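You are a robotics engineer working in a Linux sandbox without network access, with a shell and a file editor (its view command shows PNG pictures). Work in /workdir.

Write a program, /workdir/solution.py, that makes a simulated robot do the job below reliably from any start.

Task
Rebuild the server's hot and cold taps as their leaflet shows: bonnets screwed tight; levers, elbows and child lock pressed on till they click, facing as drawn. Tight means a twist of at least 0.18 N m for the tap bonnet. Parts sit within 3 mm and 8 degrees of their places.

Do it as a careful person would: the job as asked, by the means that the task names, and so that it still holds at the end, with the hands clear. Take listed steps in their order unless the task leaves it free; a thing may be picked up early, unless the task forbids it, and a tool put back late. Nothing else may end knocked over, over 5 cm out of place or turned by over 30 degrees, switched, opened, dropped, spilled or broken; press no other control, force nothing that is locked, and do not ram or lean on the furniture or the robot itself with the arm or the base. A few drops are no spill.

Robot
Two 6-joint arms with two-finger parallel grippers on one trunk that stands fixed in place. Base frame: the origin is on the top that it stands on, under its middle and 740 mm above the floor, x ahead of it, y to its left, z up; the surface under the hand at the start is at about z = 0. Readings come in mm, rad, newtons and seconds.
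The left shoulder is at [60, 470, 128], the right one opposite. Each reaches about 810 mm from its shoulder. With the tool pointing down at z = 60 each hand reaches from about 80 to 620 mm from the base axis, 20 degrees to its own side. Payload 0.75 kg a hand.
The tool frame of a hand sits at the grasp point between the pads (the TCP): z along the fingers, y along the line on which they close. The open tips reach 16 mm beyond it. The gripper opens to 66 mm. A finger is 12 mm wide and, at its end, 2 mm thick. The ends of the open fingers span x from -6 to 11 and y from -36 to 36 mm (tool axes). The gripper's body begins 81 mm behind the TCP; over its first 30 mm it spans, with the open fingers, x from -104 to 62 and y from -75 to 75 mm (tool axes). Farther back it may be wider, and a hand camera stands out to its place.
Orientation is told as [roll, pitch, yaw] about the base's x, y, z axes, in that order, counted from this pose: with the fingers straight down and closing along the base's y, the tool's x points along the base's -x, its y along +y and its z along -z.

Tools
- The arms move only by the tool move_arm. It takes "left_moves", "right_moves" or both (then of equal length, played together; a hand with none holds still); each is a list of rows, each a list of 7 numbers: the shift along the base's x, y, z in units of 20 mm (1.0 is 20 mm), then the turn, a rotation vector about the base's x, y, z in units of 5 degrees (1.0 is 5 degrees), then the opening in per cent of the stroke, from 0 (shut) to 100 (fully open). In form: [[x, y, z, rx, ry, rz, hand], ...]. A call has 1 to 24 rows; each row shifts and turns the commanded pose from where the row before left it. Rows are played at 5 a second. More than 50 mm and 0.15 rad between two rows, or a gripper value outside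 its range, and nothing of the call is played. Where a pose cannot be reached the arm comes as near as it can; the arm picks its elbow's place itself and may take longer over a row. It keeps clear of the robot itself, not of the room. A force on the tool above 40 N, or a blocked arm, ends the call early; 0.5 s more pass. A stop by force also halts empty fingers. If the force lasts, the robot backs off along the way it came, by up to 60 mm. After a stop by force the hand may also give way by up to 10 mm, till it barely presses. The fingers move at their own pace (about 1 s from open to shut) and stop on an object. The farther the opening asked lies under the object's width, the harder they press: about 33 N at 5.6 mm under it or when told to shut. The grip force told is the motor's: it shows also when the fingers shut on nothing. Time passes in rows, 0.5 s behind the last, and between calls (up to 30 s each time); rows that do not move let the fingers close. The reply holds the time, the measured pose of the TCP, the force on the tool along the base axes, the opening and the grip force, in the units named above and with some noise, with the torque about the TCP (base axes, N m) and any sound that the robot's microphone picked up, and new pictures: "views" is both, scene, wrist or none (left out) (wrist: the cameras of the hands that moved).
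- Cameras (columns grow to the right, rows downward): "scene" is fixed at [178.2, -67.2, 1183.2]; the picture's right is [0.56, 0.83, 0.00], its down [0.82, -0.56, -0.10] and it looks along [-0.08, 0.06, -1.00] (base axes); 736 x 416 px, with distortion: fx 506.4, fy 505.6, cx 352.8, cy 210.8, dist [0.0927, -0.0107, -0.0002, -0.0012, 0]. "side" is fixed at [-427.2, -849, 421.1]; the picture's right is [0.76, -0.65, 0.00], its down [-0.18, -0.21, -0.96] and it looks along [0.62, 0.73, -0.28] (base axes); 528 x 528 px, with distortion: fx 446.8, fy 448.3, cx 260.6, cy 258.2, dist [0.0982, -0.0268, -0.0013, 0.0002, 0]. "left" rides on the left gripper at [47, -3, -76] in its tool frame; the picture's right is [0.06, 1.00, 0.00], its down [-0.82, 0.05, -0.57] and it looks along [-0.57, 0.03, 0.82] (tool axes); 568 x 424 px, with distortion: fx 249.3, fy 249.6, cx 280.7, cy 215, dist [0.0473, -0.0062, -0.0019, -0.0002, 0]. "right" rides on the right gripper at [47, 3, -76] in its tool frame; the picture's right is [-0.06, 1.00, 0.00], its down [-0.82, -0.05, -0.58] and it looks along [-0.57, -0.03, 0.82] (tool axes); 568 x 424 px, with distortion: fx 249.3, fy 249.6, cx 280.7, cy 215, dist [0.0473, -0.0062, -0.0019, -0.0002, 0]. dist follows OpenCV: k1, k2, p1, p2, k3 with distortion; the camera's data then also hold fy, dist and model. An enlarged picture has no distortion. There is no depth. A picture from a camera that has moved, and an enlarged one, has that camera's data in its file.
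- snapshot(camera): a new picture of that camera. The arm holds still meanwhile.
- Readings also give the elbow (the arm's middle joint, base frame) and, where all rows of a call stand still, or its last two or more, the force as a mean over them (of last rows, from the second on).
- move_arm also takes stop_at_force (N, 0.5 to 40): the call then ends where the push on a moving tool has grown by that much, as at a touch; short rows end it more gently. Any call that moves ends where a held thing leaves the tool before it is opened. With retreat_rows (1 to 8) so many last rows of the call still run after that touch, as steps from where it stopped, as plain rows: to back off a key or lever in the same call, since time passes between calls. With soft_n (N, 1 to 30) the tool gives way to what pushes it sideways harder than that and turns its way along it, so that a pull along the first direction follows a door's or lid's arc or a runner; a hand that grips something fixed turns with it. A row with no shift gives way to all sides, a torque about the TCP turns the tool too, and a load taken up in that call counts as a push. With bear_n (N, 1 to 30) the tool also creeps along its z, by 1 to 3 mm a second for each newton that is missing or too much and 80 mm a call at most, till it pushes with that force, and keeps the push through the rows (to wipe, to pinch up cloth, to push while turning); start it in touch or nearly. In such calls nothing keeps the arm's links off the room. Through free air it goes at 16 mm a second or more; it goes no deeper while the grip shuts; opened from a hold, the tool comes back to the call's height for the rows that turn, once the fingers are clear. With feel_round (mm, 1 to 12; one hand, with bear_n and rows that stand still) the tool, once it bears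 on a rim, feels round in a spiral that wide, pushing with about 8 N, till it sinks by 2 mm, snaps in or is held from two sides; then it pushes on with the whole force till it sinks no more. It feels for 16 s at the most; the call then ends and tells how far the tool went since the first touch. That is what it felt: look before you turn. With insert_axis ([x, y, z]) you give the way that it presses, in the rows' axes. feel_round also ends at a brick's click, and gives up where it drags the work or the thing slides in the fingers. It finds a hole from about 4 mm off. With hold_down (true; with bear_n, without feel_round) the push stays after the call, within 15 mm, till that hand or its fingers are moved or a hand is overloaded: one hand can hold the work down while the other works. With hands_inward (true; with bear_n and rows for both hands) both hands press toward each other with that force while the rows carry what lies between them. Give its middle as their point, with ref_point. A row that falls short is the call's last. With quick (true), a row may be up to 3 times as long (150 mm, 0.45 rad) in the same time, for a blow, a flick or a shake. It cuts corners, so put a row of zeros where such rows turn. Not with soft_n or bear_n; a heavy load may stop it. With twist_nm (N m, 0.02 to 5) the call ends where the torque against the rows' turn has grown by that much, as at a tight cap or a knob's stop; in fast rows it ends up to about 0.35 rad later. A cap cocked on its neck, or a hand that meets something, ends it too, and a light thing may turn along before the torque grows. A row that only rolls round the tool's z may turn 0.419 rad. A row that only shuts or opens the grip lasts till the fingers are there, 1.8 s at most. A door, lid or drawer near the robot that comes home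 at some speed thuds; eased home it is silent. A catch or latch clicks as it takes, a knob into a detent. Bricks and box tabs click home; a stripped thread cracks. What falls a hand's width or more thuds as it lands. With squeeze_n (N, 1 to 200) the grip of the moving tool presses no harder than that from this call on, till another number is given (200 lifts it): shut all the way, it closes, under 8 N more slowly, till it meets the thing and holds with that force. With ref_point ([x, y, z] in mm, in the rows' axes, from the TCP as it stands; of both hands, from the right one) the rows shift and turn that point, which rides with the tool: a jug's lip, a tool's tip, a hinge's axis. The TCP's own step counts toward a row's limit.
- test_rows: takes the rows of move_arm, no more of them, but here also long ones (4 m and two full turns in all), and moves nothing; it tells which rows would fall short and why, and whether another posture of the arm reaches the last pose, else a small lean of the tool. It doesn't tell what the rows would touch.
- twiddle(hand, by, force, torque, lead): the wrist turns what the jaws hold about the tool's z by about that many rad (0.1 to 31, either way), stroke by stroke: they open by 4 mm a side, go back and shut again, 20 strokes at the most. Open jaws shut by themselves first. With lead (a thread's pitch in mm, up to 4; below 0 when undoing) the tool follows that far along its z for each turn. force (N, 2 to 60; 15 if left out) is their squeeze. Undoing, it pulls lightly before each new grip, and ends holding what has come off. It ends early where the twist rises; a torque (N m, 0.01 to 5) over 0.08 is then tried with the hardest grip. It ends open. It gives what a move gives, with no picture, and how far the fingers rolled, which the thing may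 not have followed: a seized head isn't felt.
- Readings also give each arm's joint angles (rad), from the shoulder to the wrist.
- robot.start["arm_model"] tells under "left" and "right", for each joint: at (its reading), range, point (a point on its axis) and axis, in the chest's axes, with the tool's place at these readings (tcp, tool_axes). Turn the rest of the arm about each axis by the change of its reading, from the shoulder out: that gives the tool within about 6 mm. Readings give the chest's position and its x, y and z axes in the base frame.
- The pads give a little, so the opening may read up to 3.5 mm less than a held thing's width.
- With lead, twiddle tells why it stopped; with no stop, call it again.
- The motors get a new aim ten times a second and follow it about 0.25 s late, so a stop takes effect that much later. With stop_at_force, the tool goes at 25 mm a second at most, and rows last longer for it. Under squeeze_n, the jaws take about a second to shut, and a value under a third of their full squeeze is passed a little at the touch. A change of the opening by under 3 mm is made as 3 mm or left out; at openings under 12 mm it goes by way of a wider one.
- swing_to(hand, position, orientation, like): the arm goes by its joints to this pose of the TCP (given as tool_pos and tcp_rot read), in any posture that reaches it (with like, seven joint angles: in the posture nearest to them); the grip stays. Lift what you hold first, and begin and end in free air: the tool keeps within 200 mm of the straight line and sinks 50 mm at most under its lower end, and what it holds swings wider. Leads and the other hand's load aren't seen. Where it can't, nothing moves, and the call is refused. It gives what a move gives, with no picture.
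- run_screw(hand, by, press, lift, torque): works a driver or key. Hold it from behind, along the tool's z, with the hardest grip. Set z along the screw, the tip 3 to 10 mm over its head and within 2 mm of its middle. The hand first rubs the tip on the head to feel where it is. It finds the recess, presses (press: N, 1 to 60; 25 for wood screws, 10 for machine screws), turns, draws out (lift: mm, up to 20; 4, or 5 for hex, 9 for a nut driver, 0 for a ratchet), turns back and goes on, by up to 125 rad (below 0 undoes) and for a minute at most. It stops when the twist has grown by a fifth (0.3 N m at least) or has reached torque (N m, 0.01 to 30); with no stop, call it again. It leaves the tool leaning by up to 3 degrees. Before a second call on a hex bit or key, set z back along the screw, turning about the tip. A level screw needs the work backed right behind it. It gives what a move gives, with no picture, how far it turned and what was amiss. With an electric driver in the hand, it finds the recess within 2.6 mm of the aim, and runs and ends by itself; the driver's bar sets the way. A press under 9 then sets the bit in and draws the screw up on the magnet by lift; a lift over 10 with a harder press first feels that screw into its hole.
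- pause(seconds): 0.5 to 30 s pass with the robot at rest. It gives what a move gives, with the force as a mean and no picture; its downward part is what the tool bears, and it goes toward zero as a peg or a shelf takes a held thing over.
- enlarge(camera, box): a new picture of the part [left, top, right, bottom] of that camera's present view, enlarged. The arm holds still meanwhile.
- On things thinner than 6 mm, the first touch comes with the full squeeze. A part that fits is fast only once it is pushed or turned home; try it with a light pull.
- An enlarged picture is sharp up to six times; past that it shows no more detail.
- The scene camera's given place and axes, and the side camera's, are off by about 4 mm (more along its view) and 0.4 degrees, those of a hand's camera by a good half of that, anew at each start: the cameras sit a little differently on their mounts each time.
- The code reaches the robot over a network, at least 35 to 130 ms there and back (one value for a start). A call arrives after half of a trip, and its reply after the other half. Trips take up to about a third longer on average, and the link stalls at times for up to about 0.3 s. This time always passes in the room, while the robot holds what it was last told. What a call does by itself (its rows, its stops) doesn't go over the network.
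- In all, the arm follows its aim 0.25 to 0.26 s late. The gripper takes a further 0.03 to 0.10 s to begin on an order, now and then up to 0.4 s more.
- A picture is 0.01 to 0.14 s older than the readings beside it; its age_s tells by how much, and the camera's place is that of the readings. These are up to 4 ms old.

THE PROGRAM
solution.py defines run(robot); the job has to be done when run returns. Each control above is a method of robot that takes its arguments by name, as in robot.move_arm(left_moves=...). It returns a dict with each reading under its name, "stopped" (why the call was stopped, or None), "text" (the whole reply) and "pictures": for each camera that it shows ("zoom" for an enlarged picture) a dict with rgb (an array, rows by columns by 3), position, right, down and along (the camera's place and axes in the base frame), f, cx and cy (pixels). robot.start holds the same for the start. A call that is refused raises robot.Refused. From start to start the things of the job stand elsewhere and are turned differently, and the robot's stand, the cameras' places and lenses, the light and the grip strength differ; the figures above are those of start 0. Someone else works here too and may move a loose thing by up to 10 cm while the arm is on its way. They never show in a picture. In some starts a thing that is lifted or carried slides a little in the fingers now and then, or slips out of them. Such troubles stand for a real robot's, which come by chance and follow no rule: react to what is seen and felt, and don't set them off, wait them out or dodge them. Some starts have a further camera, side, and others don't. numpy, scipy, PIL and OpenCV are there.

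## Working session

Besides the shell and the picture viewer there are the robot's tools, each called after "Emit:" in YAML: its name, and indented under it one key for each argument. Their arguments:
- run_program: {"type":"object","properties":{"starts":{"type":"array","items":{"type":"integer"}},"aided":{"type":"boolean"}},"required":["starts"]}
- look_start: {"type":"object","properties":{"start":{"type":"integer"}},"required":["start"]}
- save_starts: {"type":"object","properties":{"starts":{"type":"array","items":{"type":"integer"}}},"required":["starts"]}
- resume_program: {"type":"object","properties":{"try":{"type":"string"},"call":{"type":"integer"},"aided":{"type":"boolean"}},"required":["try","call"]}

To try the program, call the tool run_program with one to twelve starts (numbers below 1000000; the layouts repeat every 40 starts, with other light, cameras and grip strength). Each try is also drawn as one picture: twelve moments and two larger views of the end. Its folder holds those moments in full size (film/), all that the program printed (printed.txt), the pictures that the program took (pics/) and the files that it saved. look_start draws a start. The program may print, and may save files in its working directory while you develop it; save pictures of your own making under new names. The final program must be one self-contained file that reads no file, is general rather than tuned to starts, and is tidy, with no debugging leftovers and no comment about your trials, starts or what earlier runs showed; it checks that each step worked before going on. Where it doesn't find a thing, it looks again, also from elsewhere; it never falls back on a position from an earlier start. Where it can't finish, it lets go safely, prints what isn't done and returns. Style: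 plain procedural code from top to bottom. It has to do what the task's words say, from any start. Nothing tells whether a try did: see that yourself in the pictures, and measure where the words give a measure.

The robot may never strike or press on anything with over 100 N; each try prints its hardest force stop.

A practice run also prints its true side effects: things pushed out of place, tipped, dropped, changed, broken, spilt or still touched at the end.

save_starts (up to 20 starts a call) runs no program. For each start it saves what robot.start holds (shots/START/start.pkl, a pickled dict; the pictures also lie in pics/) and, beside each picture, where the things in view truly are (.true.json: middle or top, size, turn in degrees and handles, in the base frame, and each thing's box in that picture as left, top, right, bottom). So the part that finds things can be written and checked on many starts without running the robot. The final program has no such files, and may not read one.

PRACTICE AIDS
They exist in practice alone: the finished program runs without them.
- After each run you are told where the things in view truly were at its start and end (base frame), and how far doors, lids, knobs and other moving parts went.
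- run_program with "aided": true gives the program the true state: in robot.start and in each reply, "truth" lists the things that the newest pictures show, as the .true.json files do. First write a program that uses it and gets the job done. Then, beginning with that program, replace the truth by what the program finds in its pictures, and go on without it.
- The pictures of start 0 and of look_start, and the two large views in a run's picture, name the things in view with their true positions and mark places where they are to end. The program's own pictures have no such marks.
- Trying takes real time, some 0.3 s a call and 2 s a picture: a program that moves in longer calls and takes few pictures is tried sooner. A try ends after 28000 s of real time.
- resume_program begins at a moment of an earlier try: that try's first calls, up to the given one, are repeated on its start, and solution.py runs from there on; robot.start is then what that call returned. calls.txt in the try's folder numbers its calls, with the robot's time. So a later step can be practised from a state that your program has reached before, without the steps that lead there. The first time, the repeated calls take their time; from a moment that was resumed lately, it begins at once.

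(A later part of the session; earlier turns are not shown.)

```bash
cd /workdir && cat src/d_arms.py src/e_room.py
```

```text
# -------------------------------------------------------------------------------------- arms
# Joint angles q are the true ones, counted alike for both arms; a reading is q - offsets.

HANDS = ("left", "right")
FINGERS_DOWN = np.diag([-1.0, 1.0, -1.0])
LOWEST = np.array([-2.4, -1.6, 0.3, -2.3, 0.3, -2.9])
HIGHEST = np.array([2.4, 1.17, 2.85, 2.3, 2.12, 2.9])
FRICTION = np.array([2.2, 3.5, 7.0, 1.5, 2.5, 2.0]) / 1000
STROKE = 66.0


def read_pose(reply, hand):
    axes = Rotation.from_euler("xyz", reply[hand + "_tcp_rot"]).as_matrix() @ FINGERS_DOWN
    return pose_of(axes, reply[hand + "_tool_pos"])


def arm_links(arm, q):
    """The tool's pose, the elbow and the wrist for one or many sets of joint angles."""
    yaw, rise = q[..., 0], q[..., 1] + arm.bend
    elbow = arm.shoulder + arm.upper * np.stack(
        [np.cos(yaw) * np.sin(rise), np.sin(yaw) * np.sin(rise), np.cos(rise)], -1)
    forearm = Rotation.from_euler("ZY", np.stack([yaw, q[..., 1] + q[..., 2] - np.pi / 2], -1))
    wrist = elbow + arm.fore * forearm.apply([1, 0, 0])
    axes = (forearm * Rotation.from_euler("XYX", q[..., 3:])).as_matrix()
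    axes = axes[..., [2, 1, 0]] * [-1, 1, 1]
    return pose_of(axes, wrist + arm.tool * axes[..., 2]), elbow, wrist


def tool_pose(arm, q):
    return arm_links(arm, q)[0]


def joints_for(arm, pose):
    """Joint angles for one or many poses; too far a pose gets the arm stretched straight."""
    wrist = pose[..., :3, 3] - arm.tool * pose[..., :3, 2] - arm.shoulder
    far = norm(wrist, axis=-1)
    upper, fore = arm.upper, arm.fore
    at_shoulder = np.arccos(np.clip((far ** 2 + upper ** 2 - fore ** 2) / (2 * far * upper), -1, 1))
    at_elbow = np.arccos(np.clip((upper ** 2 + fore ** 2 - far ** 2) / (2 * upper * fore), -1, 1))
    yaw = np.arctan2(wrist[..., 1], wrist[..., 0])
    shoulder = np.arccos(wrist[..., 2] / far) - at_shoulder - arm.bend
    elbow = np.pi - at_elbow + arm.bend
    forearm = Rotation.from_euler("ZY", np.stack([yaw, shoulder + elbow - np.pi / 2], -1))
    hand = Rotation.from_matrix((pose[..., :3, :3] * [-1, 1, 1])[..., [2, 1, 0]])
    return np.concatenate([np.stack([yaw, shoulder, elbow], -1),
                           (forearm.inv() * hand).as_euler("XYX")], -1)


def in_range(arm, q):
    q = q - arm.offsets
    return ((q > LOWEST) & (q < HIGHEST)).all(-1)


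def make_arm(start, hand):
    """offsets: the readings' errors; mount: the camera's pose in the tool frame; order: the pose
    last ordered; lag: how far the joints have lately stayed behind their orders."""
    model = start["arm_model"][hand]
    shoulder, elbow, wrist = np.array(model["point"])[[1, 3, 5]]
    upper = elbow - shoulder
    out = np.cross(model["axis"][1], [0, 0, 1])
    picture = start["pictures"][hand]
    read = read_pose(start, hand)
    arm = Record(hand=hand, side=np.sign(shoulder[1]),
                 shoulder=shoulder + np.round(start["chest position"]), upper=norm(upper),
                 bend=np.arctan2(upper @ out, upper[2]) - model["at"][1],
                 fore=norm(wrist - elbow), tool=norm(model["tcp"] - wrist),
                 offsets=np.zeros(6), given_mount=inv(read) @ camera_pose(picture),
                 lens=make_view(picture), order=read, order_known=False, opening=STROKE,
                 lag=np.zeros(6))
    arm.mount = arm.given_mount
    return arm


def take_readings(job, reply):
    job.reply = reply
    for arm in job.arms:
        arm.q = joints_for(arm, read_pose(reply, arm.hand)) + arm.offsets
        arm.pose = tool_pose(arm, arm.q)
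        arm.width = reply[arm.hand + "_width"]
    return reply


def drag(arm, q):
    """How far the joints' orders lie beyond them: a part for weight, and a part for friction."""
    pose, _, wrist = arm_links(arm, q)
    wrist, tool = (norm(p[..., :2] - arm.shoulder[:2], axis=-1) for p in (wrist, pose[..., :3, 3]))
    weight, friction = np.zeros(np.shape(q)), np.zeros(np.shape(q)) + FRICTION
    weight[..., 1] = 0.001 - 2.45e-5 * (wrist + tool)
    weight[..., 2] = -0.0045 - 6e-5 * (tool - wrist)
    friction[..., 1] += 1.6e-5 * (wrist + tool)
    return weight + arm.lag, friction


def orders_for(arm, path):
    """Joint orders that lead along a path although each joint sticks within a band of friction."""
    orders, rest, sense = [], arm.q, np.zeros(6)
    for q, weight, friction in zip(path, *drag(arm, np.array(path))):
        moves = np.abs(q - rest) > 7e-4
        sense = np.where(moves, np.sign(q - rest), sense)
        rest = np.where(moves, q, rest)
        orders.append(q - arm.offsets + weight + sense * friction)
    return np.array(orders), sense


def play(job, arm, poses, **options):
    """Orders a run of poses, one a row. Tells whether it was played to its end."""
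    rows, last = [], arm.order
    for pose in poses:
        shift = pose[:3, 3] - last[:3, 3]
        turn = Rotation.from_matrix(pose[:3, :3] @ last[:3, :3].T).as_rotvec()
        count = int(max(norm(shift) / 48, norm(turn) / 0.145)) + 1
        row = np.r_[shift / 20 / count, np.degrees(turn) / 5 / count, arm.opening / STROKE * 100]
        rows += [[float(x) for x in row]] * count
        last = pose
    for first in range(0, len(rows), 24):
        reply = job.robot.move_arm(**{arm.hand + "_moves": rows[first:first + 24]}, **options)
        take_readings(job, reply)
        job.clicks += "snap" in reply["text"]
        if reply["stopped"] or "out of reach" in reply["text"]:
            arm.order, arm.order_known = resting_order(arm), False
            if "commanded pose is now the measured one" in reply["text"]:
                arm.order = read_pose(reply, arm.hand)
            return False
    arm.order = last
    return True


def resting_order(arm):
    return tool_pose(arm, arm.q - arm.offsets + drag(arm, arm.q)[0])


def renew_order(job, arm):
    """The ordered pose drifts, and after a stop it is known only roughly. In free air, this sets
    it anew."""
    order = resting_order(arm)
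    angles = Rotation.from_matrix(order[:3, :3] @ FINGERS_DOWN).as_euler("xyz")
    try:
        take_readings(job, job.robot.swing_to(
            hand=arm.hand, position=order[:3, 3].tolist(), orientation=angles.tolist(),
            like=job.reply[arm.hand + "_joint angles"]))
        arm.order, arm.order_known = order, True
    except job.robot.Refused:
        pass


def follow(job, arm, path, free=True, **options):
    """Moves through a list of joint angles, one a row."""
    orders, sense = orders_for(arm, path)
    done = play(job, arm, tool_pose(arm, orders), **options)
    if done and free:
        arm.lag = np.clip(arm.lag + 0.35 * np.abs(sense) * (path[-1] - arm.q), -0.03, 0.03)
    return done


def straight(start, goal, step, degrees=7.0):
    """Poses along the straight line, without its start."""
    shift = goal[:3, 3] - start[:3, 3]
    turn = Rotation.from_matrix(goal[:3, :3] @ start[:3, :3].T).as_rotvec()
    count = int(max(norm(shift) / step, np.degrees(norm(turn)) / degrees)) + 1
    share = np.arange(1, count + 1)[:, None] / count
    return pose_of(Rotation.from_rotvec(turn * share).as_matrix() @ start[:3, :3],
                   start[:3, 3] + shift * share)


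def glide(job, arm, goal, step=15.0, **options):
    """Moves the tool straight to a pose."""
    return follow(job, arm, joints_for(arm, straight(arm.pose, goal, step)), **options)


def set_grip(job, arm, opening, **options):
    arm.opening = float(np.clip(opening, 0, STROKE))
    return play(job, arm, [resting_order(arm)], **options)


def shut(job, arm, squeeze):
    """Shuts the fingers and waits till they hold."""
    set_grip(job, arm, 0, squeeze_n=squeeze)
    for _ in range(3):
        if job.reply[arm.hand + "_gripper_force"] < 0.6 * min(squeeze, 25):
            take_readings(job, job.robot.pause(seconds=0.6))


def holds_something(job, arm):
    """Waits till the shutting fingers stand, and tells whether there is something between them."""
    for _ in range(8):
        width = arm.width
        take_readings(job, job.robot.pause(seconds=0.6))
        if width - arm.width < 0.3:
            break
    return arm.width > 1.5


def hand_view(job, arm, points=None):
    """A picture from the hand's camera, enlarged as far as still shows some points."""
    lens = arm.lens
    lens.pose = arm.pose @ arm.mount
    u = np.array([(0, 0), lens.size]) if points is None else pixels(lens, points)
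    view = make_view(shrunk(take_picture(job, arm.hand, lens, u, 4.0), 560), lens.pose)
    for cuts in (FINGER_CUTS[:2], FINGER_CUTS[1:3], FINGER_CUTS[2:4]):
        corners = np.array([(c[i], c[j], c[0]) for c in cuts for i in (1, 2) for j in (3, 4)])
        for finger in finger_points(corners, arm.width):
            mask_out(view, apply(arm.pose, finger), 2 + view.f / (150 if cuts[0, 0] > 0 else 50))
    return view


def take_picture(job, camera, lens, u, most):
    """The part of a camera's view that holds the pixels u."""
    size = np.array(lens.size, float)
    low, high = np.clip(u.min(0), 0, size), np.clip(u.max(0), 0, size)
    share = max(((high - low) / size).max(), 1 / most)
    if share > 0.9:
        return job.robot.snapshot(camera=camera)["pictures"][camera]
    corner = np.clip((low + high - share * size) / 2, 0, size - share * size)
    window = [int(round(x)) for x in np.r_[corner, corner + share * size]]
    return job.robot.enlarge(camera=camera, box=window)["pictures"]["zoom"]


# ---------------------------------------------------------------------------- keeping clear

OVER_TAPS = 150.0


def robot_body(job):
    pieces = [turned([(0, 48), (62, 48)]), turned([(62, 38), (105, 38)]),
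              turned([(0, 22), (700, 22)], at=frame((0, 0, 95), (0, -20, 0)))]
    for arm in job.arms:
        foot = frame(arm.shoulder * [1, 1, 0])
        pieces += placed([turned([(0, 103), (22, 103)]), turned([(22, 68), (165, 68)]),
                          box((60, 60, 28), frame((-125, 0, 28)))], foot)
    return pieces


def obstacles(job, without=()):
    """Pieces that the arms keep clear of, each with its margin."""
    found = [(piece, 8.0) for piece in robot_body(job)]
    if job.unit is not None:
        found += [(piece, 0.5) for piece in placed(UNIT, job.unit) if piece.form != "drawn"]
    for thing in job.things:
        if not any(thing is other for other in without):
            found += [(piece, thing.doubt) for piece in placed(SHAPES[thing.kind], thing.pose)]
    return found


def clearance(job, arm, q, width, without=(), load=()):
    """The least room round hand, forearm and load, less the margins, for rows of joint angles."""
    poses, elbow, wrist = arm_links(arm, q)
    balls = np.vstack([hand_balls(width)] + list(load))
    centres = np.einsum("nij,mj->nmi", poses[:, :3, :3], balls[:, :3]) + poses[:, None, :3, 3]
    share = np.linspace(0.15, 1, 6)[:, None]
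    centres = np.concatenate([centres, wrist[:, None] + (elbow - wrist)[:, None] * share], 1)
    radii = np.r_[balls[:, 3] + balls[:, 4], np.full(6, 48.0)]
    room = (centres[..., 2] - radii).min(1) - 0.5
    room = np.minimum(np.minimum(room, 10 * room), 30.0)
    low, high = centres.min(0), centres.max(0)
    for piece, margin in obstacles(job, without):
        middle = apply(piece.at, piece.middle)
        near = norm(np.clip(middle, low, high) - middle, axis=1) < norm(piece.half) + radii + 20
        if near.any():
            gaps = distance_to(piece, centres[:, near]) - radii[near] - margin
            room = np.minimum(room, gaps.min(1))
    return room


def joint_line(arm, a, b, step=40.0, angle=0.125):
    """Rows that lead from one set of joint angles to another."""
    poses = tool_pose(arm, np.linspace(a, b, 9))
    length = norm(np.diff(poses[:, :3, 3], axis=0), axis=1).max() * 8
    turn = norm(six_of(inv(poses[:-1]) @ poses[1:])[:, 3:], axis=1).max() * 8
    return np.linspace(a, b, int(max(length / step, turn / angle)) + 2)[1:]


def raised(arm, q, height):
    """A posture with the tool over its present place, or drawn back, at least at some height."""
    pose = tool_pose(arm, q)
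    if pose[2, 3] >= height:
        return q
    inward = unit((arm.shoulder - pose[:3, 3]) * [1, 1, 0])
    for back in np.arange(0, 200, 5.0):
        higher = joints_for(arm, frame(inward * back + [0, 0, height - pose[2, 3]]) @ pose)
        if higher[2] > min(q[2] - 0.05, 0.5):
            break
    return np.clip(higher, LOWEST + arm.offsets, HIGHEST + arm.offsets)


def drawn_in(yaw):
    """The posture in which an arm waits, high and near its shoulder."""
    return np.array([yaw, -0.42, 1.8, 0, 1.76, 0])


def room_along(job, arm, corners, width, load):
    """The least room on each leg of a way."""
    return [clearance(job, arm, np.vstack([a, joint_line(arm, a, b, 8)]), width, (), load).min()
            for a, b in zip(corners, corners[1:])]


def backed_out(job, arm, q, width, load):
    """A posture drawn back along the fingers, where that clears the way up past a handle."""
    outs = [joints_for(arm, tool_pose(arm, q) @ frame((0, 0, -back))) for back in (25, 50, 75)]
    outs = [q] + [out for out in outs if in_range(arm, out) and out[2] > 0.4]
    rooms = [min(room_along(job, arm, [q, out, raised(arm, out, OVER_TAPS)], width, load))
             for out in outs]
    return outs[np.argmax(np.minimum(rooms, 7) - np.arange(len(outs)) / 4)]


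def route(job, arm, goal, width, load):
    """The corners of a way to some joint angles over whatever stands between, or None."""
    ends = np.array([backed_out(job, arm, q, width, load) for q in (arm.q, goal)])
    tight = np.minimum(clearance(job, arm, ends, width, (), load) - 2, 0)
    lowest, best = tool_pose(arm, ends)[:, 2, 3].max() + 15, (-np.inf, None)
    direct = [(height, False) for height in (0, 110, 150, 190, 250, 330)]
    for height, inward in direct + [(190, True), (330, True)]:
        height = max(height, lowest)
        up, down = ([q, raised(arm, q, min(height, OVER_TAPS)), raised(arm, q, height)]
                    for q in ends)
        corners = up + [drawn_in(q[0]) for q in ends if inward] + down[::-1]
        rooms = room_along(job, arm, corners, width, load)
        spares = min(rooms[:2]) - tight[0], min(rooms[2:-2]) - 14, min(rooms[-2:]) - tight[1]
        if min(spares) > best[0] and spares[2] > -3:
            best = min(spares), [arm.q] + corners + [goal]
        if best[0] >= 0:
            break
    return best[1]


def travel(job, arm, goal, opening=None, load=()):
    """Goes to some joint angles, and arrives moving down; slowly where there is little room."""
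    width, path = arm.width if opening is None else opening, []
    renew_order(job, arm)
    corners = route(job, arm, goal, width, load)
    if corners is None:
        return False
    for i, room in enumerate(room_along(job, arm, corners, width, load)):
        step = 10 if room < 8 else 20 if i > len(corners) - 4 else 40
        if np.abs(corners[i + 1] - corners[i]).max() > 1e-3:
            path.append(joint_line(arm, corners[i], corners[i + 1], step))
    arm.opening = arm.opening if opening is None else opening
    return follow(job, arm, np.vstack(path))


def park(job, arm):
    goal = drawn_in(0.3 * arm.side)
    if np.abs(arm.q - goal).max() > 0.1:
        travel(job, arm, goal)


def take_turn(job, arm):
    """Only one arm works at a time."""
    for other in job.arms:
        if other is not arm:
            park(job, other)
```

```bash
cd /workdir && cat src/g_finding.py src/i_searching.py
```

```text
# ----------------------------------------------------------------------------------- finding

RESTING, PERCHED = (4, 4, 0.8, 0.6, 0.6, 4), (4, 4, 3, 8, 8, 8)


def thing(name, pose, quality=1.0, doubt=3.0):
    """side: the tap that it is on; fast: fastened there; doubt: the margin that the arms keep;
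    near: seen from close by; glimpsed: seen only in part; spread: how far a new fit may move it."""
    return Record(kind=name, pose=pose, quality=quality, doubt=doubt, side=None, fast=False,
                  clicked=False, near=False, glimpsed=False, spread=RESTING)


def place_of(part):
    return apply(part.pose, middle_of(SHAPES[part.kind]))


def loose(job, name):
    return [part for part in job.things if part.kind == name and part.side is None]


def forget(job, gone):
    job.things = [part for part in job.things if not any(part is other for other in gone)]


def fitted_pieces(job):
    return [piece for part in job.things if part.side is not None
            for piece in placed(SHAPES[part.kind], part.pose)]


def block_pieces(job):
    return [piece for block in loose(job, "block") for piece in placed(SHAPES["block"], block.pose)]


def floor_at(job, point):
    """The height of the top, plate or block under a point."""
    slabs = placed(UNIT[1:2], job.unit) + [p for p in block_pieces(job) if p.form == "box"]
    return max([0.0] + [2 * slab.half[2] for slab in slabs
                        if distance_to(slab, np.r_[point[:2], slab.half[2]]) < 0])


def resting(name, rest):
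    """A part's pose at rest on the origin, with its middle straight above that."""
    turn = pose_of(Rotation.from_euler("XYZ", rest, degrees=True).as_matrix(), 0)
    middle = apply(turn, middle_of(SHAPES[name]))
    return frame((-middle[0], -middle[1], -heights_of(SHAPES[name], turn)[0])) @ turn


def coloured(view, name):
    """Which pixels have a part's colour; grey takes on some of a picture's strong tint."""
    light, a, b = np.moveaxis(view.lab, 2, 0)
    tint = max(np.median(np.hypot(a, b)[::8, ::8]) / 38, 1) if KINDS[name].grey else 1
    values = np.dstack([light, np.hypot(a, b) / tint, np.degrees(np.arctan2(b, a)) % 360])
    return np.any([((values >= limits[:, 0]) & (values <= limits[:, 1])).all(2)
                   for limits in KINDS[name].colour], 0)


def colour_share(view, name, pose, screens=()):
    """How much of a part has its colour, as far as it is in sight."""
    points = apply(pose, inner_points(SHAPES[name]))
    points = points[in_sight(view, points) & ~hidden_by(screens, points, view.pose[:3, 3])]
    x, y = np.round(pixels(view, points)).astype(int).T
    return float(coloured(view, name)[y, x].mean()) if len(points) else 0.0


def has_colour(view, part, screens):
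    """Bright metal mirrors its surroundings, so less of it shows its own colour."""
    mirrors = part.kind == "spring" or (part.kind == "bonnet" and part.quality > 0.74)
    return colour_share(view, part.kind, part.pose, screens) >= (0.25 if mirrors else 0.45)


def mask_points(view, points, margin):
    """Ignores the convex hull of some points, widened by a margin in mm."""
    points = points[apply(inv(view.pose), points)[:, 2] > 40]
    if len(points):
        mask_out(view, points, margin * scale_at(view, points.mean(0)))


def with_own_mask(view):
    return Record(**{**vars(view), "mask": view.mask.copy()})


def colour_outside(view, name, pose):
    """The share of the pixels of a part's colour that lie outside its outline."""
    covered = with_own_mask(view)
    for piece in placed(SHAPES[name], pose):
        mask_points(covered, hull_points(piece), 1)
    right = coloured(view, name)
    return np.sum(right & (covered.mask == 0)) / (np.sum(right & (view.mask == 0)) + 1)


def mask_robot(job, view):
    """Ignores the robot's body and arms."""
    for piece in robot_body(job):
        mask_points(view, hull_points(piece), 10)
    for arm in job.arms:
        pose, elbow, wrist = arm_links(arm, arm.q)
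        joints = [arm.shoulder, elbow, wrist, apply(pose, (0, 0, -100)), pose[:3, 3]]
        links = list(zip(joints, joints[1:], (70, 50, 55, 60)))
        for a, b, radius in links[:1 if norm(view.pose[:3, 3] - pose[:3, 3]) < 100 else 4]:
            mask_points(view, np.linspace(a, b, 8), radius)


def mask_known(job, view):
    """Ignores the robot, the leaflet and what stands on the unit's plate."""
    mask_robot(job, view)
    pieces = solid(placed(UNIT[:1] + UNIT[2:], job.unit)) + fitted_pieces(job)
    for piece in pieces + [placed(SHAPES["leaflet"], b.pose)[0] for b in loose(job, "leaflet")]:
        mask_points(view, hull_points(piece), 1.5)


def without_rim(job, view):
    """A view that ignores the plate's rim, which looks like the end of a lying bonnet."""
    view, plate = with_own_mask(view), placed(UNIT, job.unit)[1]
    corners = apply(plate.at, plate.half * [(1, 1, 1), (1, -1, 1), (-1, -1, 1), (-1, 1, 1)])
    for side in np.linspace(corners, np.roll(corners, 1, 0), 8, axis=1):
        mask_points(view, np.vstack([side, side * [1, 1, 0]]), 2)
    return view


def within_reach(job, points):
    away = np.min([norm((points - arm.shoulder)[..., :2], axis=-1) for arm in job.arms], 0)
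    return (away < 660) & (points[..., 0] > -140) & (np.abs(points[..., 1]) < 580)


def footprint(name):
    return norm(np.ptp(inner_points(SHAPES[name])[:, :2], axis=0))


def likely_pixels(job, view, name):
    """Pixels over the top where there are edges of a part's colour, the likeliest first."""
    scale = scale_at(view, on_plane(view, np.array(view.size) / 2, 0))
    shrink = max(1, round(scale / 1.8))
    edges = np.maximum(edge_responses(view, shrink), 0).max(0)
    right, masked = (cv2.resize(x, edges.shape[::-1], interpolation=cv2.INTER_NEAREST)
                     for x in (coloured(view, name).astype(np.uint8), view.mask))
    size, near = footprint(name) * scale / shrink, np.ones((5, 5), np.uint8)
    signs = edges * cv2.dilate(right, near) * (cv2.dilate(masked, near) == 0)
    signs = cv2.GaussianBlur(signs, (0, 0), 0.3 * size)
    around = cv2.dilate(signs, np.ones((int(0.6 * size) * 2 + 1,) * 2, np.uint8))
    y, x = np.nonzero((signs >= around) & (signs > 0.012))
    peaks = shrink * np.c_[x, y][np.argsort(-signs[y, x])]
    return [peak for peak in peaks if within_reach(job, on_plane(view, peak, 10))][:10]


def coils_near(view, point):
    """The pixel and the heading of a lying spring, told by the stripes of its coils, or None."""
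    x, y = np.meshgrid(*[np.arange(-24, 24, 0.5)] * 2)
    u = pixels(view, point + np.stack([x, y, 0 * x], -1)).astype(np.float32)
    light = cv2.remap(view.rgb, u, None, cv2.INTER_LINEAR, None, cv2.BORDER_REPLICATE).mean(2)
    light -= cv2.GaussianBlur(light, (0, 0), 3)
    unrest = np.sqrt(cv2.GaussianBlur(light ** 2, (0, 0), 7)) + 8
    turns, stripes = np.radians(np.arange(0, 180, 4)), []
    for turn in turns:
        phase = (x * np.cos(turn) + y * np.sin(turn)) * 2 * np.pi / COIL_PITCH
        wave = np.dstack([light * np.cos(phase), light * np.sin(phase)])
        stripes.append(norm(cv2.GaussianBlur(wave, (0, 0), 7), axis=2) * (np.hypot(x, y) < 14))
    k, i, j = np.unravel_index(np.argmax(stripes), np.shape(stripes))
    least = 0.36 if scale_at(view, point) < 2.5 else 0.28
    return (u[i, j], np.degrees(turns[k])) if stripes[k][i, j] > least * unrest[i, j] else None


def on_glitter(view, pose, reach):
    """A lying spring's pose shifted onto its glitter; its outline would fit its shadow too."""
    middle = apply(pose, middle_of(SHAPES["spring"]))
    scale = scale_at(view, middle)
    size = int(1.2 * scale) + 1
    glitter = cv2.morphologyEx(view.lab[..., 0], cv2.MORPH_TOPHAT, np.ones((2 * size - 1,) * 2))
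    glitter = cv2.dilate(np.minimum(glitter, 25) * (view.mask == 0), np.ones((size, size)))
    shifts = np.indices(view.mask.shape)[::-1].reshape(2, -1).T - pixels(view, middle)
    beyond = np.maximum(norm(shifts, axis=1) - reach * scale, 0)
    best = np.argmax(cv2.GaussianBlur(glitter, (0, 0), 4 * scale).ravel() - beyond)
    return slid(view, pose, middle, shifts[best])


def share_in_sight(view, part):
    return in_sight(view, apply(part.pose, inner_points(SHAPES[part.kind]))).mean()


def by_the_unit(job, part):
    """Whether a part is so near taps or manifold that it is seen against them or behind them."""
    way_up = place_of(part) * [1, 1, 0] + np.outer([20, 45, 63], [0, 0, 1])
    return any(distance_to(piece, way_up).min() < footprint(part.kind) / 2 + 20
               for piece in solid(placed(UNIT, job.unit)) if piece.half[2] > 2)


def identify(job, view, name, pixel, rest, floor=None):
    """A part that rests in a certain way near some pixel, or None. One that is only glimpsed
    beside the unit counts as doubtful."""
    shape, at_rest, place = SHAPES[name], resting(name, rest), on_plane(view, pixel, 11)
    turns = (0,) if KINDS[name].round and rest[1] == 0 else range(0, 360, 12)
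    reach, coiled = 6 + 0.45 * footprint(name), name == "spring" and rest == LYING
    if coiled:
        coils = coils_near(view, place)
        if coils is None:
            return None
        pixel, turns, reach = coils[0], coils[1:], 1.5
    middle = apply(at_rest, middle_of(shape))[2]
    floor = floor or floor_at(job, on_plane(view, pixel, middle + 4))
    foot = on_plane(view, pixel, floor + middle)[:2]
    poses = [frame((*foot, floor), (0, 0, turn)) @ at_rest for turn in turns]
    poses = [on_glitter(view, poses[0], 6)] if coiled else poses
    grain = max(0.8, 1.2 / scale_at(view, place)) * (1 + (len(poses) > 1))
    screens = [p for p in block_pieces(job) if name != "ring" and distance_to(p, place) < 50]
    found = locate(view, shape, poses, reach, grain, (4, 4, 0.7, 1, 1, 2 if coiled else 7), screens)
    part = thing(name, found.pose, found.quality + 0.15 * coiled)
    usual = rest in KINDS[name].rests[:KINDS[name].usual] or (name, rest) == ("bonnet", INVERTED)
    share = share_in_sight(view, part)
    if part.quality < 0.5 or not has_colour(view, part, screens):
        return None
    if share < 0.6:
        if not (usual and share > 0.2 and part.quality > 0.6 and by_the_unit(job, part)):
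            return None
        part.quality, part.glimpsed = 0.5 + 0.15 * share * part.quality, True
    part.quality *= 1 if usual else 0.87
    return part


def identify_ring(job, view, pixel):
    """A ring lies on a block's pedestal, or else lower. Notes that block."""
    ring = identify(job, view, "ring", pixel, UPRIGHT, PEDESTAL[2])
    if ring:
        centre = ring.pose[:3, 3]
        poses = [frame(centre, (0, 0, turn)) @ frame(-PEDESTAL) for turn in range(0, 360, 5)]
        found = locate(view, SHAPES["block"], poses, 3, 2.0, (3, 3, 0.5, 0.3, 0.3, 3),
                       placed(SHAPES["ring"], ring.pose))
        if found.quality > 0.36 and found.count > 120:
            note(job, thing("block", found.pose, found.quality * min(found.count / 250, 1), 0.5))
        if any(norm(apply(block.pose, PEDESTAL) - centre) < 12 for block in loose(job, "block")):
            return ring
    ring = max(filter(None, [ring, identify(job, view, "ring", pixel, UPRIGHT)]),
               key=lambda ring: ring.quality, default=None)
    if ring:
        ring.quality *= 0.8
    return ring


def note(job, part):
    """Adds a find, unless something that fits better is known to lie there."""
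    def same_place(other):
        gap = norm((place_of(other) - place_of(part))[:2])
        if other.kind == part.kind:
            return gap < (0.7 * footprint(part.kind) if part.kind in KINDS else 60)
        return gap < 10 and other.kind in KINDS and part.kind in KINDS

    rivals = [other for other in job.things if other.side is None and same_place(other)]
    if all(part.quality > other.quality for other in rivals):
        forget(job, rivals)
        job.things.append(part)


def wanted(job, name):
    """The taps that still lack a part of some kind."""
    served = [part.side for part in job.things if part.kind == name]
    return [side for side in KINDS[name].sides if side not in served]


def scan(job, view, sought=()):
    """Notes the loose parts in a picture, and of the kinds sought even glimpses. A kind that was
    dropped may lie in any way."""
    mask_known(job, view)
    finds = [identify_ring(job, view, pixel) for pixel in likely_pixels(job, view, "ring")]
    for name, spec in KINDS.items():
        if name != "ring" and wanted(job, name):
            rests = spec.rests if name in job.dropped else spec.rests[:spec.usual]
            seen = without_rim(job, view) if name == "bonnet" else view
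            finds += [identify(job, seen, name, pixel, rest)
                      for pixel in likely_pixels(job, seen, name) for rest in rests]
    for part in sorted(filter(None, finds), key=lambda part: -part.quality):
        refuted = any(norm(place_of(part) - place) < 12 for place in job.found_empty)
        if part.glimpsed:
            if part.kind in sought and not refuted and share_in_sight(view, part) > 0.2:
                note(job, part)
        elif share_in_sight(view, part) > 0.5:
            part.quality = 0.5 if refuted else part.quality
            part.near = norm(place_of(part) - view.pose[:3, 3]) < 280
            part.quality += 0.2 * part.near
            note(job, part)
            for piece in placed(SHAPES[part.kind], part.pose):
                mask_points(view, hull_points(piece), 2)


# --------------------------------------------------------------------------------- searching

SURE = 0.66


def scene_view(job, window=None):
    """The scene camera's picture, or a part of it, with that camera's place corrected."""
    if window is None:
        picture = job.robot.snapshot(camera="scene")["pictures"]["scene"]
    else:
        picture = job.robot.enlarge(camera="scene", box=window)["pictures"]["zoom"]
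    return make_view(picture, job.scene_shift @ camera_pose(picture))


def find_unit(job, view):
    poses = [frame((x, y, 0), (0, 0, turn))
             for x in (120, 260, 400) for y in (-130, 0, 130) for turn in range(-16, 17, 8)]
    found = locate(view, UNIT, poses, 90, 3, (15, 15, 0.1, 0.01, 0.01, 5), keep=4)
    if found.quality > 0.55 and found.count > 200:
        job.unit = found.pose


def find_leaflet(job, view):
    poses = [frame((x, y, 0), (0, 0, turn))
             for x in (400, 520) for y in (-150, 0, 150) for turn in range(-15, 16, 3)]
    found = locate(view, SHAPES["leaflet"], poses, 90, 6, (15, 15, 0.1, 0.01, 0.01, 5), keep=5)
    if found.quality > 0.65 and found.count > 50:
        forget(job, loose(job, "leaflet"))
        job.things.append(thing("leaflet", found.pose, doubt=10))


def find_fixtures(job):
    """Finds the tap unit and the leaflet roughly: from above, or else with the hands' cameras."""
    for arm in [None] + job.arms:
        if arm:
            take_turn(job, arm)
            travel(job, arm, drawn_in(-0.8 * arm.side))
        view = hand_view(job, arm) if arm else scene_view(job)
        if job.unit is None:
            find_unit(job, view)
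        if not loose(job, "leaflet"):
            find_leaflet(job, view)
        if job.unit is not None and loose(job, "leaflet"):
            break
    return job.unit is not None


def align_scene(job):
    """Corrects the scene camera's place by the tap unit, which the arms have measured."""
    view = scene_view(job)
    found = locate(view, UNIT, [job.unit], 25, 2, (15, 15, 5, 0.5, 0.5, 2))
    if found.quality > 0.55:
        job.scene_shift = job.unit @ inv(found.pose)
        view.pose = job.scene_shift @ view.pose
        find_leaflet(job, view)
    return view


def go_look(job, arm, point, distance, anew=False):
    """Brings the open hand's camera to where it has a free sight of a point and round it; anew:
    from another side."""
    take_turn(job, arm)
    poses = np.array([pointing(arm, point, lean, roll, (12, 0, distance))
                      for lean in range(-30, 46, 15) for roll in range(-150, 151, 30)])
    q = joints_for(arm, poses)
    turn = np.abs(q[:, 5] - arm.q[5])
    costs = posture_costs(job, arm, poses, poses, STROKE) + 0.3 * turn + 6 * anew * (turn < 1.3)
    if point[2] < MANIFOLD_Z:
        costs = with_sight(job, costs, poses @ arm.mount, point, 16)
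    return costs.min() < np.inf and travel(job, arm, q[costs.argmin()], STROKE)


def confirm(job, view, part):
    """Notes a find anew if a close picture shows it plainly, though against the unit."""
    view, screens = without_rim(job, view), solid(placed(UNIT, job.unit)) + fitted_pieces(job)
    found = locate(view, SHAPES[part.kind], [part.pose], 7, 0.6, RESTING, screens)
    part = thing(part.kind, found.pose, found.quality)
    if found.quality > 0.72 and found.count > 60 and has_colour(view, part, screens):
        part.near = True
        note(job, part)


def look_closer(job, part, arm=None):
    """Replaces a find by what a close picture shows there."""
    place = place_of(part)
    arm = arm or nearest_arm(job, place)

    def seen():
        return any(norm(place_of(other) - place) < 20 for other in loose(job, part.kind))

    arrived = go_look(job, arm, place, 100)
    forget(job, [part])
    if arrived:
        view = hand_view(job, arm, round_about(place, 65))
        scan(job, with_own_mask(view))
        if not seen() and by_the_unit(job, part):
            confirm(job, view, part)
    if not seen():
        job.found_empty.append(place)


def table_spots(job):
    """Points on the top where a part may lie."""
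    spots = np.array([(x, y, 10.0) for x in range(-120, 630, 30) for y in range(-540, 541, 30)])
    free = within_reach(job, spots)
    for piece in robot_body(job) + placed(UNIT[:1], job.unit):
        free &= distance_to(piece, spots) > 4
    for leaflet in loose(job, "leaflet"):
        x, y, _ = apply(inv(leaflet.pose), spots).T
        free &= (x < 0) | (np.abs(y) > 215)
    return spots[free]


def unseen_in(view, spots):
    seen = [in_sight(view, spots + offset) for offset in round_about(np.zeros(3), 12)]
    return spots[~np.all(seen, 0)]


def missing(job, names):
    return [name for name in names
            if sum(part.quality > SURE for part in loose(job, name)) < len(wanted(job, name))]


def clear_doubts(job, names):
    """Has a close look at doubtful finds, the likeliest first, while such parts are missing."""
    for name in names:
        for part in sorted(loose(job, name), key=lambda part: -part.quality):
            noted = any(part is other for other in job.things)
            if noted and part.quality <= SURE and missing(job, [name]):
                look_closer(job, part)


def search(job, names, everywhere):
    """Looks for parts of some kinds: from above, then with the hands, either where that view is
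    blocked or everywhere."""
    for arm in job.arms:
        park(job, arm)
    spots = unseen = table_spots(job)
    size, u = np.array(job.scene.size), pixels(job.scene, spots)
    for corner in np.ndindex(4, 4):
        low = np.array(corner) / 3 * 0.7 * size
        if ((u > low) & (u < low + 0.3 * size)).all(1).sum() > 3:
            view = scene_view(job, [int(x) for x in np.r_[low, low + 0.3 * size]])
            scan(job, view, names)
            unseen = unseen_in(view, unseen)
    clear_doubts(job, names)
    unseen = spots if everywhere else unseen
    while len(unseen) and missing(job, names):
        crowd = (norm(unseen[:, None] - unseen, axis=2) < 80).sum(1)
        spot = unseen[np.argmax(crowd * np.exp(-norm(unseen - job.unit[:3, 3], axis=1) / 120))]
        arm = nearest_arm(job, spot)
        if go_look(job, arm, spot, 150):
            view = hand_view(job, arm, round_about(spot, 100))
            scan(job, view, names)
            unseen = unseen_in(view, unseen)
            clear_doubts(job, names)
        unseen = unseen[norm(unseen - spot, axis=1) > 50]
    job.dropped.update(missing(job, names))
    for name in KINDS:
        surplus = sorted(loose(job, name), key=lambda part: -part.quality)[len(wanted(job, name)):]
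        forget(job, [part for part in surplus if part.quality < 0.75])
```

```bash
cd /workdir && cat src/h_planning.py
```

```text
# ---------------------------------------------------------------------------------- planning

ROOM_FOR_FINGERS = 9.0
RELAY_COST = 3.0


def seat_of(job, name, side, height=None, turn=0):
    """The pose of a fitted part, or of one held over its place."""
    spec = KINDS[name]
    height = spec.seat if height is None else height
    return job.unit @ frame((spec.x, side * TAP_Y, height), (0, 0, turn))


def nearest_arm(job, point):
    return min(job.arms, key=lambda arm: norm(point - arm.shoulder))


def cheapest(plans):
    return min(plans, key=lambda plan: plan.cost, default=Record(cost=np.inf))


def imagined(job, things):
    return Record(**{**vars(job), "things": things})


def posture_costs(job, arm, poses, starts, width, without=(), load=()):
    """How awkward it is to come down to some tool poses; infinite where it can't be done."""
    low, high = joints_for(arm, poses), joints_for(arm, starts)
    costs = np.full(len(poses), np.inf)
    ok = in_range(arm, low) & in_range(arm, high) & (high[:, 2] > 0.42)
    if ok.any():
        low, high = low[ok], high[ok]
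        room = clearance(job, arm, np.vstack(np.linspace(low, high, 4)), width, without, load)
        room = room.reshape(4, -1)
        lean = angle_between(poses[ok, :3, 2], [0, 0, -1])
        cost = ((lean / 35) ** 2 + (low[:, 5] / 2.2) ** 2 + (low[:, 3] / 1.0) ** 2
                + (np.maximum(0.8 - high[:, 2], 0) / 0.3) ** 2 + np.maximum(low[:, 4] - 1.95, 0) * 3
                + (np.maximum(low[:, 2] - 2.5, 0) / 0.2) ** 2 * (0.5 + lean / 20)
                + 1.5 * np.exp(-room[:3].min(0).clip(-2) / 3) + 1.5 * np.exp(-room[3].clip(0) / 6)
                + 3 * np.maximum(-room.min(0), 0))
        costs[ok] = np.where(room.min(0) > -1.5, cost, np.inf)
    for failed, penalty in job.failed_grips:
        apart = six_of(inv(failed) @ poses)
        costs += penalty * ((norm(apart[:, :3], axis=1) < 12) & (norm(apart[:, 3:], axis=1) < 0.4))
    return costs


def hover_height(part, grip):
    """How far over a grip the hand stops to look: clear of any part that may stand there."""
    top = heights_of(SHAPES[part.kind], part.pose)[1]
    return max(top + 25, 62) - apply(part.pose @ grip, PINCH)[2]


def ways_to_pick(job, arm, part, slants=(0,)):
    """The grips that an arm can take on a part, as tool poses in its frame, the cheapest first."""
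    ways, leans = [], np.arange(-180, 180, 7.5)
    from_above = pose_of(FINGERS_DOWN, 0) @ frame(-PINCH)
    leaning = np.array([frame(degrees=(0, lean, 0)) for lean in leans])
    for rank, way in enumerate(KINDS[part.kind].holds):
        options = []
        for start in way.frames:
            for slant in slants if abs((part.pose @ start)[2, 1]) < 0.2 else ():
                grips = start @ leaning @ frame(degrees=(slant, 0, 0)) @ from_above
                options += [Record(grip=grip, width=way.width, sort=(rank, lean, slant))
                            for grip, lean in zip(grips, leans) if (part.pose @ grip)[2, 2] < -0.55]
        if options:
            poses = part.pose @ np.array([option.grip for option in options])
            above = lifted(poses, hover_height(part, options[0].grip))
            costs = posture_costs(job, arm, poses, above, way.width + ROOM_FOR_FINGERS, [part])
            for option, cost in zip(options, costs):
                option.cost = cost + way.cost + abs(option.sort[2]) / 5
            ways += [option for option in options if option.cost < np.inf]
    return sorted(ways, key=lambda way: way.cost)


def with_sight(job, costs, cameras, point, radius):
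    """Adds to the cheaper costs for what the unit or the robot's body hides round a point."""
    screens = placed(UNIT, job.unit) + robot_body(job)
    around = round_about(point, radius)[[0, 1, 3, 4]]
    seeing = np.full(len(costs), np.inf)
    for i in np.argsort(costs):
        if costs[i] < seeing.min():
            seeing[i] = costs[i] + 1.5 * hidden_by(screens, around, cameras[i, :3, 3]).sum()
    return seeing


def target_of(poses, above, extra, lean=65, side=None, yielding=(), hooked=None):
    """Poses to which a part may be brought, those from which it comes, and their extra costs.
    lean: the most that the tool may lean; side: the tap; yielding: things that may be brushed;
    hooked: the spring into which a stem is put."""
    return Record(poses=poses, above=above, extra=np.array(extra), lean=lean, side=side,
                  yielding=list(yielding), hooked=hooked)


def goal_costs(job, arm, part, grip, width, target, more_lean=0):
    """How awkward each of a target's poses is for a part that is held in some grip."""
    grip = grip @ KINDS[part.kind].cant
    poses, above = target.poses @ grip, target.above @ grip
    if target.hooked:
        load = covering_balls(placed(SHAPES[part.kind], inv(grip)), 0.5)
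        costs = posture_costs(job, arm, poses, above, width, [part, target.hooked], load)
        costs = with_sight(job, costs + target.extra, poses @ arm.mount, place_of(target.hooked), 5)
    else:
        costs = posture_costs(job, arm, poses, above, width + KINDS[part.kind].opens,
                              [part] + target.yielding) + target.extra
    lean = angle_between(poses[:, :3, 2], [0, 0, -1])
    return np.where(lean < target.lean + more_lean, costs, np.inf)


def plan_move(job, arm, part, ways, target, *further):
    """The best of some grips with which the arm can bring a part to a target, and further ones."""
    best, tried = Record(cost=np.inf), set()
    for way in ways:
        if way.cost + target.extra.min() >= best.cost:
            break
        if not (KINDS[part.kind].round and way.sort in tried):
            tried.add(way.sort)
            cost = way.cost + sum(goal_costs(job, arm, part, way.grip, way.width, each).min()
                                  for each in (target, *further))
            best = cheapest([best, Record(cost=cost, arm=arm, part=part, way=way, target=target,
                                          held=None)])
    return best


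def tap_target(job, name, side):
    """The poses in which a part may be let go on its tap; a wrong heading costs extra."""
    spec, turns = KINDS[name], np.arange(-180, 180, 15)
    poses = np.array([seat_of(job, name, side, spec.let_go, turn) for turn in turns])
    extra = np.where(spec.round | (turns == 0), 0, 1.5 + np.abs(turns) / 90)
    return target_of(poses, lifted(poses, spec.clear + 14 - spec.let_go), extra, spec.lean, side,
                     [part for part in job.things if name == "ring" and part.side == side])


def plan_fitting(job, part, side):
    target = tap_target(job, part.kind, side)
    return cheapest(plan_move(job, arm, part, ways_to_pick(job, arm, part), target)
                    for arm in job.arms)


def free_spots(job, part, side):
    """A few places on the top, well apart, where a part for some tap can be put down."""
    spots = np.array([(x, y, 0.0) for x in range(0, 460, 20) for y in range(-340, 341, 20)])
    room = np.min([distance_to(piece, spots + [0, 0, height]) for height in (5, 100)
                   for piece, _ in obstacles(job, [part])], 0) - footprint(part.kind) / 2
    far = [norm((spots - nearest_arm(job, place).shoulder)[:, :2], axis=1)
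           for place in (place_of(part), seat_of(job, part.kind, side)[:3, 3])]
    costs = np.maximum(np.abs(np.array(far) - 380) - 90, 0).sum(0) + 3 * np.maximum(70 - room, 0)
    chosen = []
    for i in np.argsort(costs):
        if room[i] > 25 and len(chosen) < 4 and all(norm(spots[i] - s) > 90 for s in chosen):
            chosen.append(spots[i])
    return chosen


def onward_cost(job, part, side):
    """What it takes to go on from a pose: to fit the part, or else to stand it upright first."""
    halfway = [way.cost + RELAY_COST + 4 for arm in job.arms for way in ways_to_pick(job, arm, part)
               if way.grip[2, 2] < -0.62 and part.pose[2, 2] < 0.5]
    return min([plan_fitting(job, part, side).cost, 20] + halfway)


def plan_relay(job, part, side):
    """Where to put a part down so that it can be fitted, or stood upright, more easily."""
    name, best, spots = part.kind, Record(cost=np.inf), free_spots(job, part, side)
    ways = [ways_to_pick(job, arm, part) for arm in job.arms]
    if not any(ways):
        ways = [ways_to_pick(job, arm, part, (-20, -10, 10, 20)) for arm in job.arms]
    others = imagined(job, [other for other in job.things if other is not part])
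    lying = [rest for rest in KINDS[name].rests if abs(resting(name, rest)[2, 2]) < 0.2]
    lying.sort(key=lambda rest: -(resting(name, rest)[2] @ part.pose[2]))
    choices = [(UPRIGHT, spots, 16)] + [(rest, [spot], 22 if i else 16)
                                        for i, spot in enumerate(spots) for rest in lying]
    for rest, places, good_enough in choices if spots and any(ways) else ():
        poses, extra = [], []
        if best.cost < good_enough:
            continue
        for spot in places:
            for turn in range(0, 360, 30):
                poses.append(frame(spot, (0, 0, turn)) @ resting(name, rest))
                if turn == 0 or not (rest == UPRIGHT and KINDS[name].round):
                    onward = onward_cost(others, thing(name, poses[-1]), side)
                extra.append(RELAY_COST + onward)
        target = target_of(np.array(poses), lifted(np.array(poses), 40), extra)
        best = cheapest([best] + [plan_move(job, arm, part, own, target)
                                  for arm, own in zip(job.arms, ways)])
    return best


def shut_in(job, spring):
    """Whether a spring stands under a tap, or so near the unit that the fingers hardly fit."""
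    if spring.pose[2, 2] < 0.9:
        return False
    way_up = place_of(spring) + np.outer(np.arange(10, 70, 5), [0, 0, 1])
    stems = [thing("stem", seat_of(job, "stem", side), doubt=0.5) for side in (HOT, COLD)]
    ways = [way for arm in job.arms for way in ways_to_pick(imagined(job, stems), arm, spring)]
    return cheapest(ways).cost > 5 or any(distance_to(piece, way_up).min() < 7.5
                                          for piece in solid(placed(UNIT, job.unit)))


def plan_hooking(job, spring):
    """How to put a stem's end into a spring, at a slant where there is no room above it."""
    poses, extra = [], []
    for tilt, axis in [(0, np.zeros(3)), *product((12, 24, 34), level_ways(30))]:
        slanted = frame(spring.pose[:3, 3] + [0, 0, 12], tilt * axis)
        poses += [slanted @ frame((0, 0, tilt / 10 - 6), (0, 0, turn))
                  for turn in range(0, 360, 30)]
        extra += [tilt / 15] * 12
    target = target_of(np.array(poses), np.array(poses) @ frame((0, 0, 75)), extra, hooked=spring)
    onward = tap_target(job, "stem", wanted(job, "stem")[0])
    return cheapest(
        plan_move(job, arm, stem, [way for way in ways_to_pick(job, arm, stem) if way.sort[0] == 1
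                                   and abs(way.sort[1]) < 31], target, onward)
        for stem in likeliest(job, "stem") for arm in job.arms)


def likeliest(job, name):
    return sorted(loose(job, name), key=lambda part: -part.quality)[:len(wanted(job, name))]


def choose_plan(job, name):
    """The next move for the parts of one kind: which of them goes to which tap, and how."""
    sides = wanted(job, name)
    for spring in likeliest(job, "spring") if name == "stem" else ():
        plan = plan_hooking(job, spring) if shut_in(job, spring) else cheapest([])
        if plan.cost < np.inf:
            return plan
    pairings = [[(part, side, plan_fitting(job, part, side))
                 for part, side in zip(likeliest(job, name), order)]
                for order in (sides, sides[::-1])[:len(sides)]]
    pairing = min(pairings, key=lambda pairs: sum(min(plan.cost, 12) for _, _, plan in pairs))
    for part, side, plan in sorted(pairing, key=lambda pair: pair[2].cost):
        if plan.cost > RELAY_COST + 1:
            plan = cheapest([plan, plan_relay(job, part, side)])
        if plan.cost < np.inf:
            return plan
    return None
```

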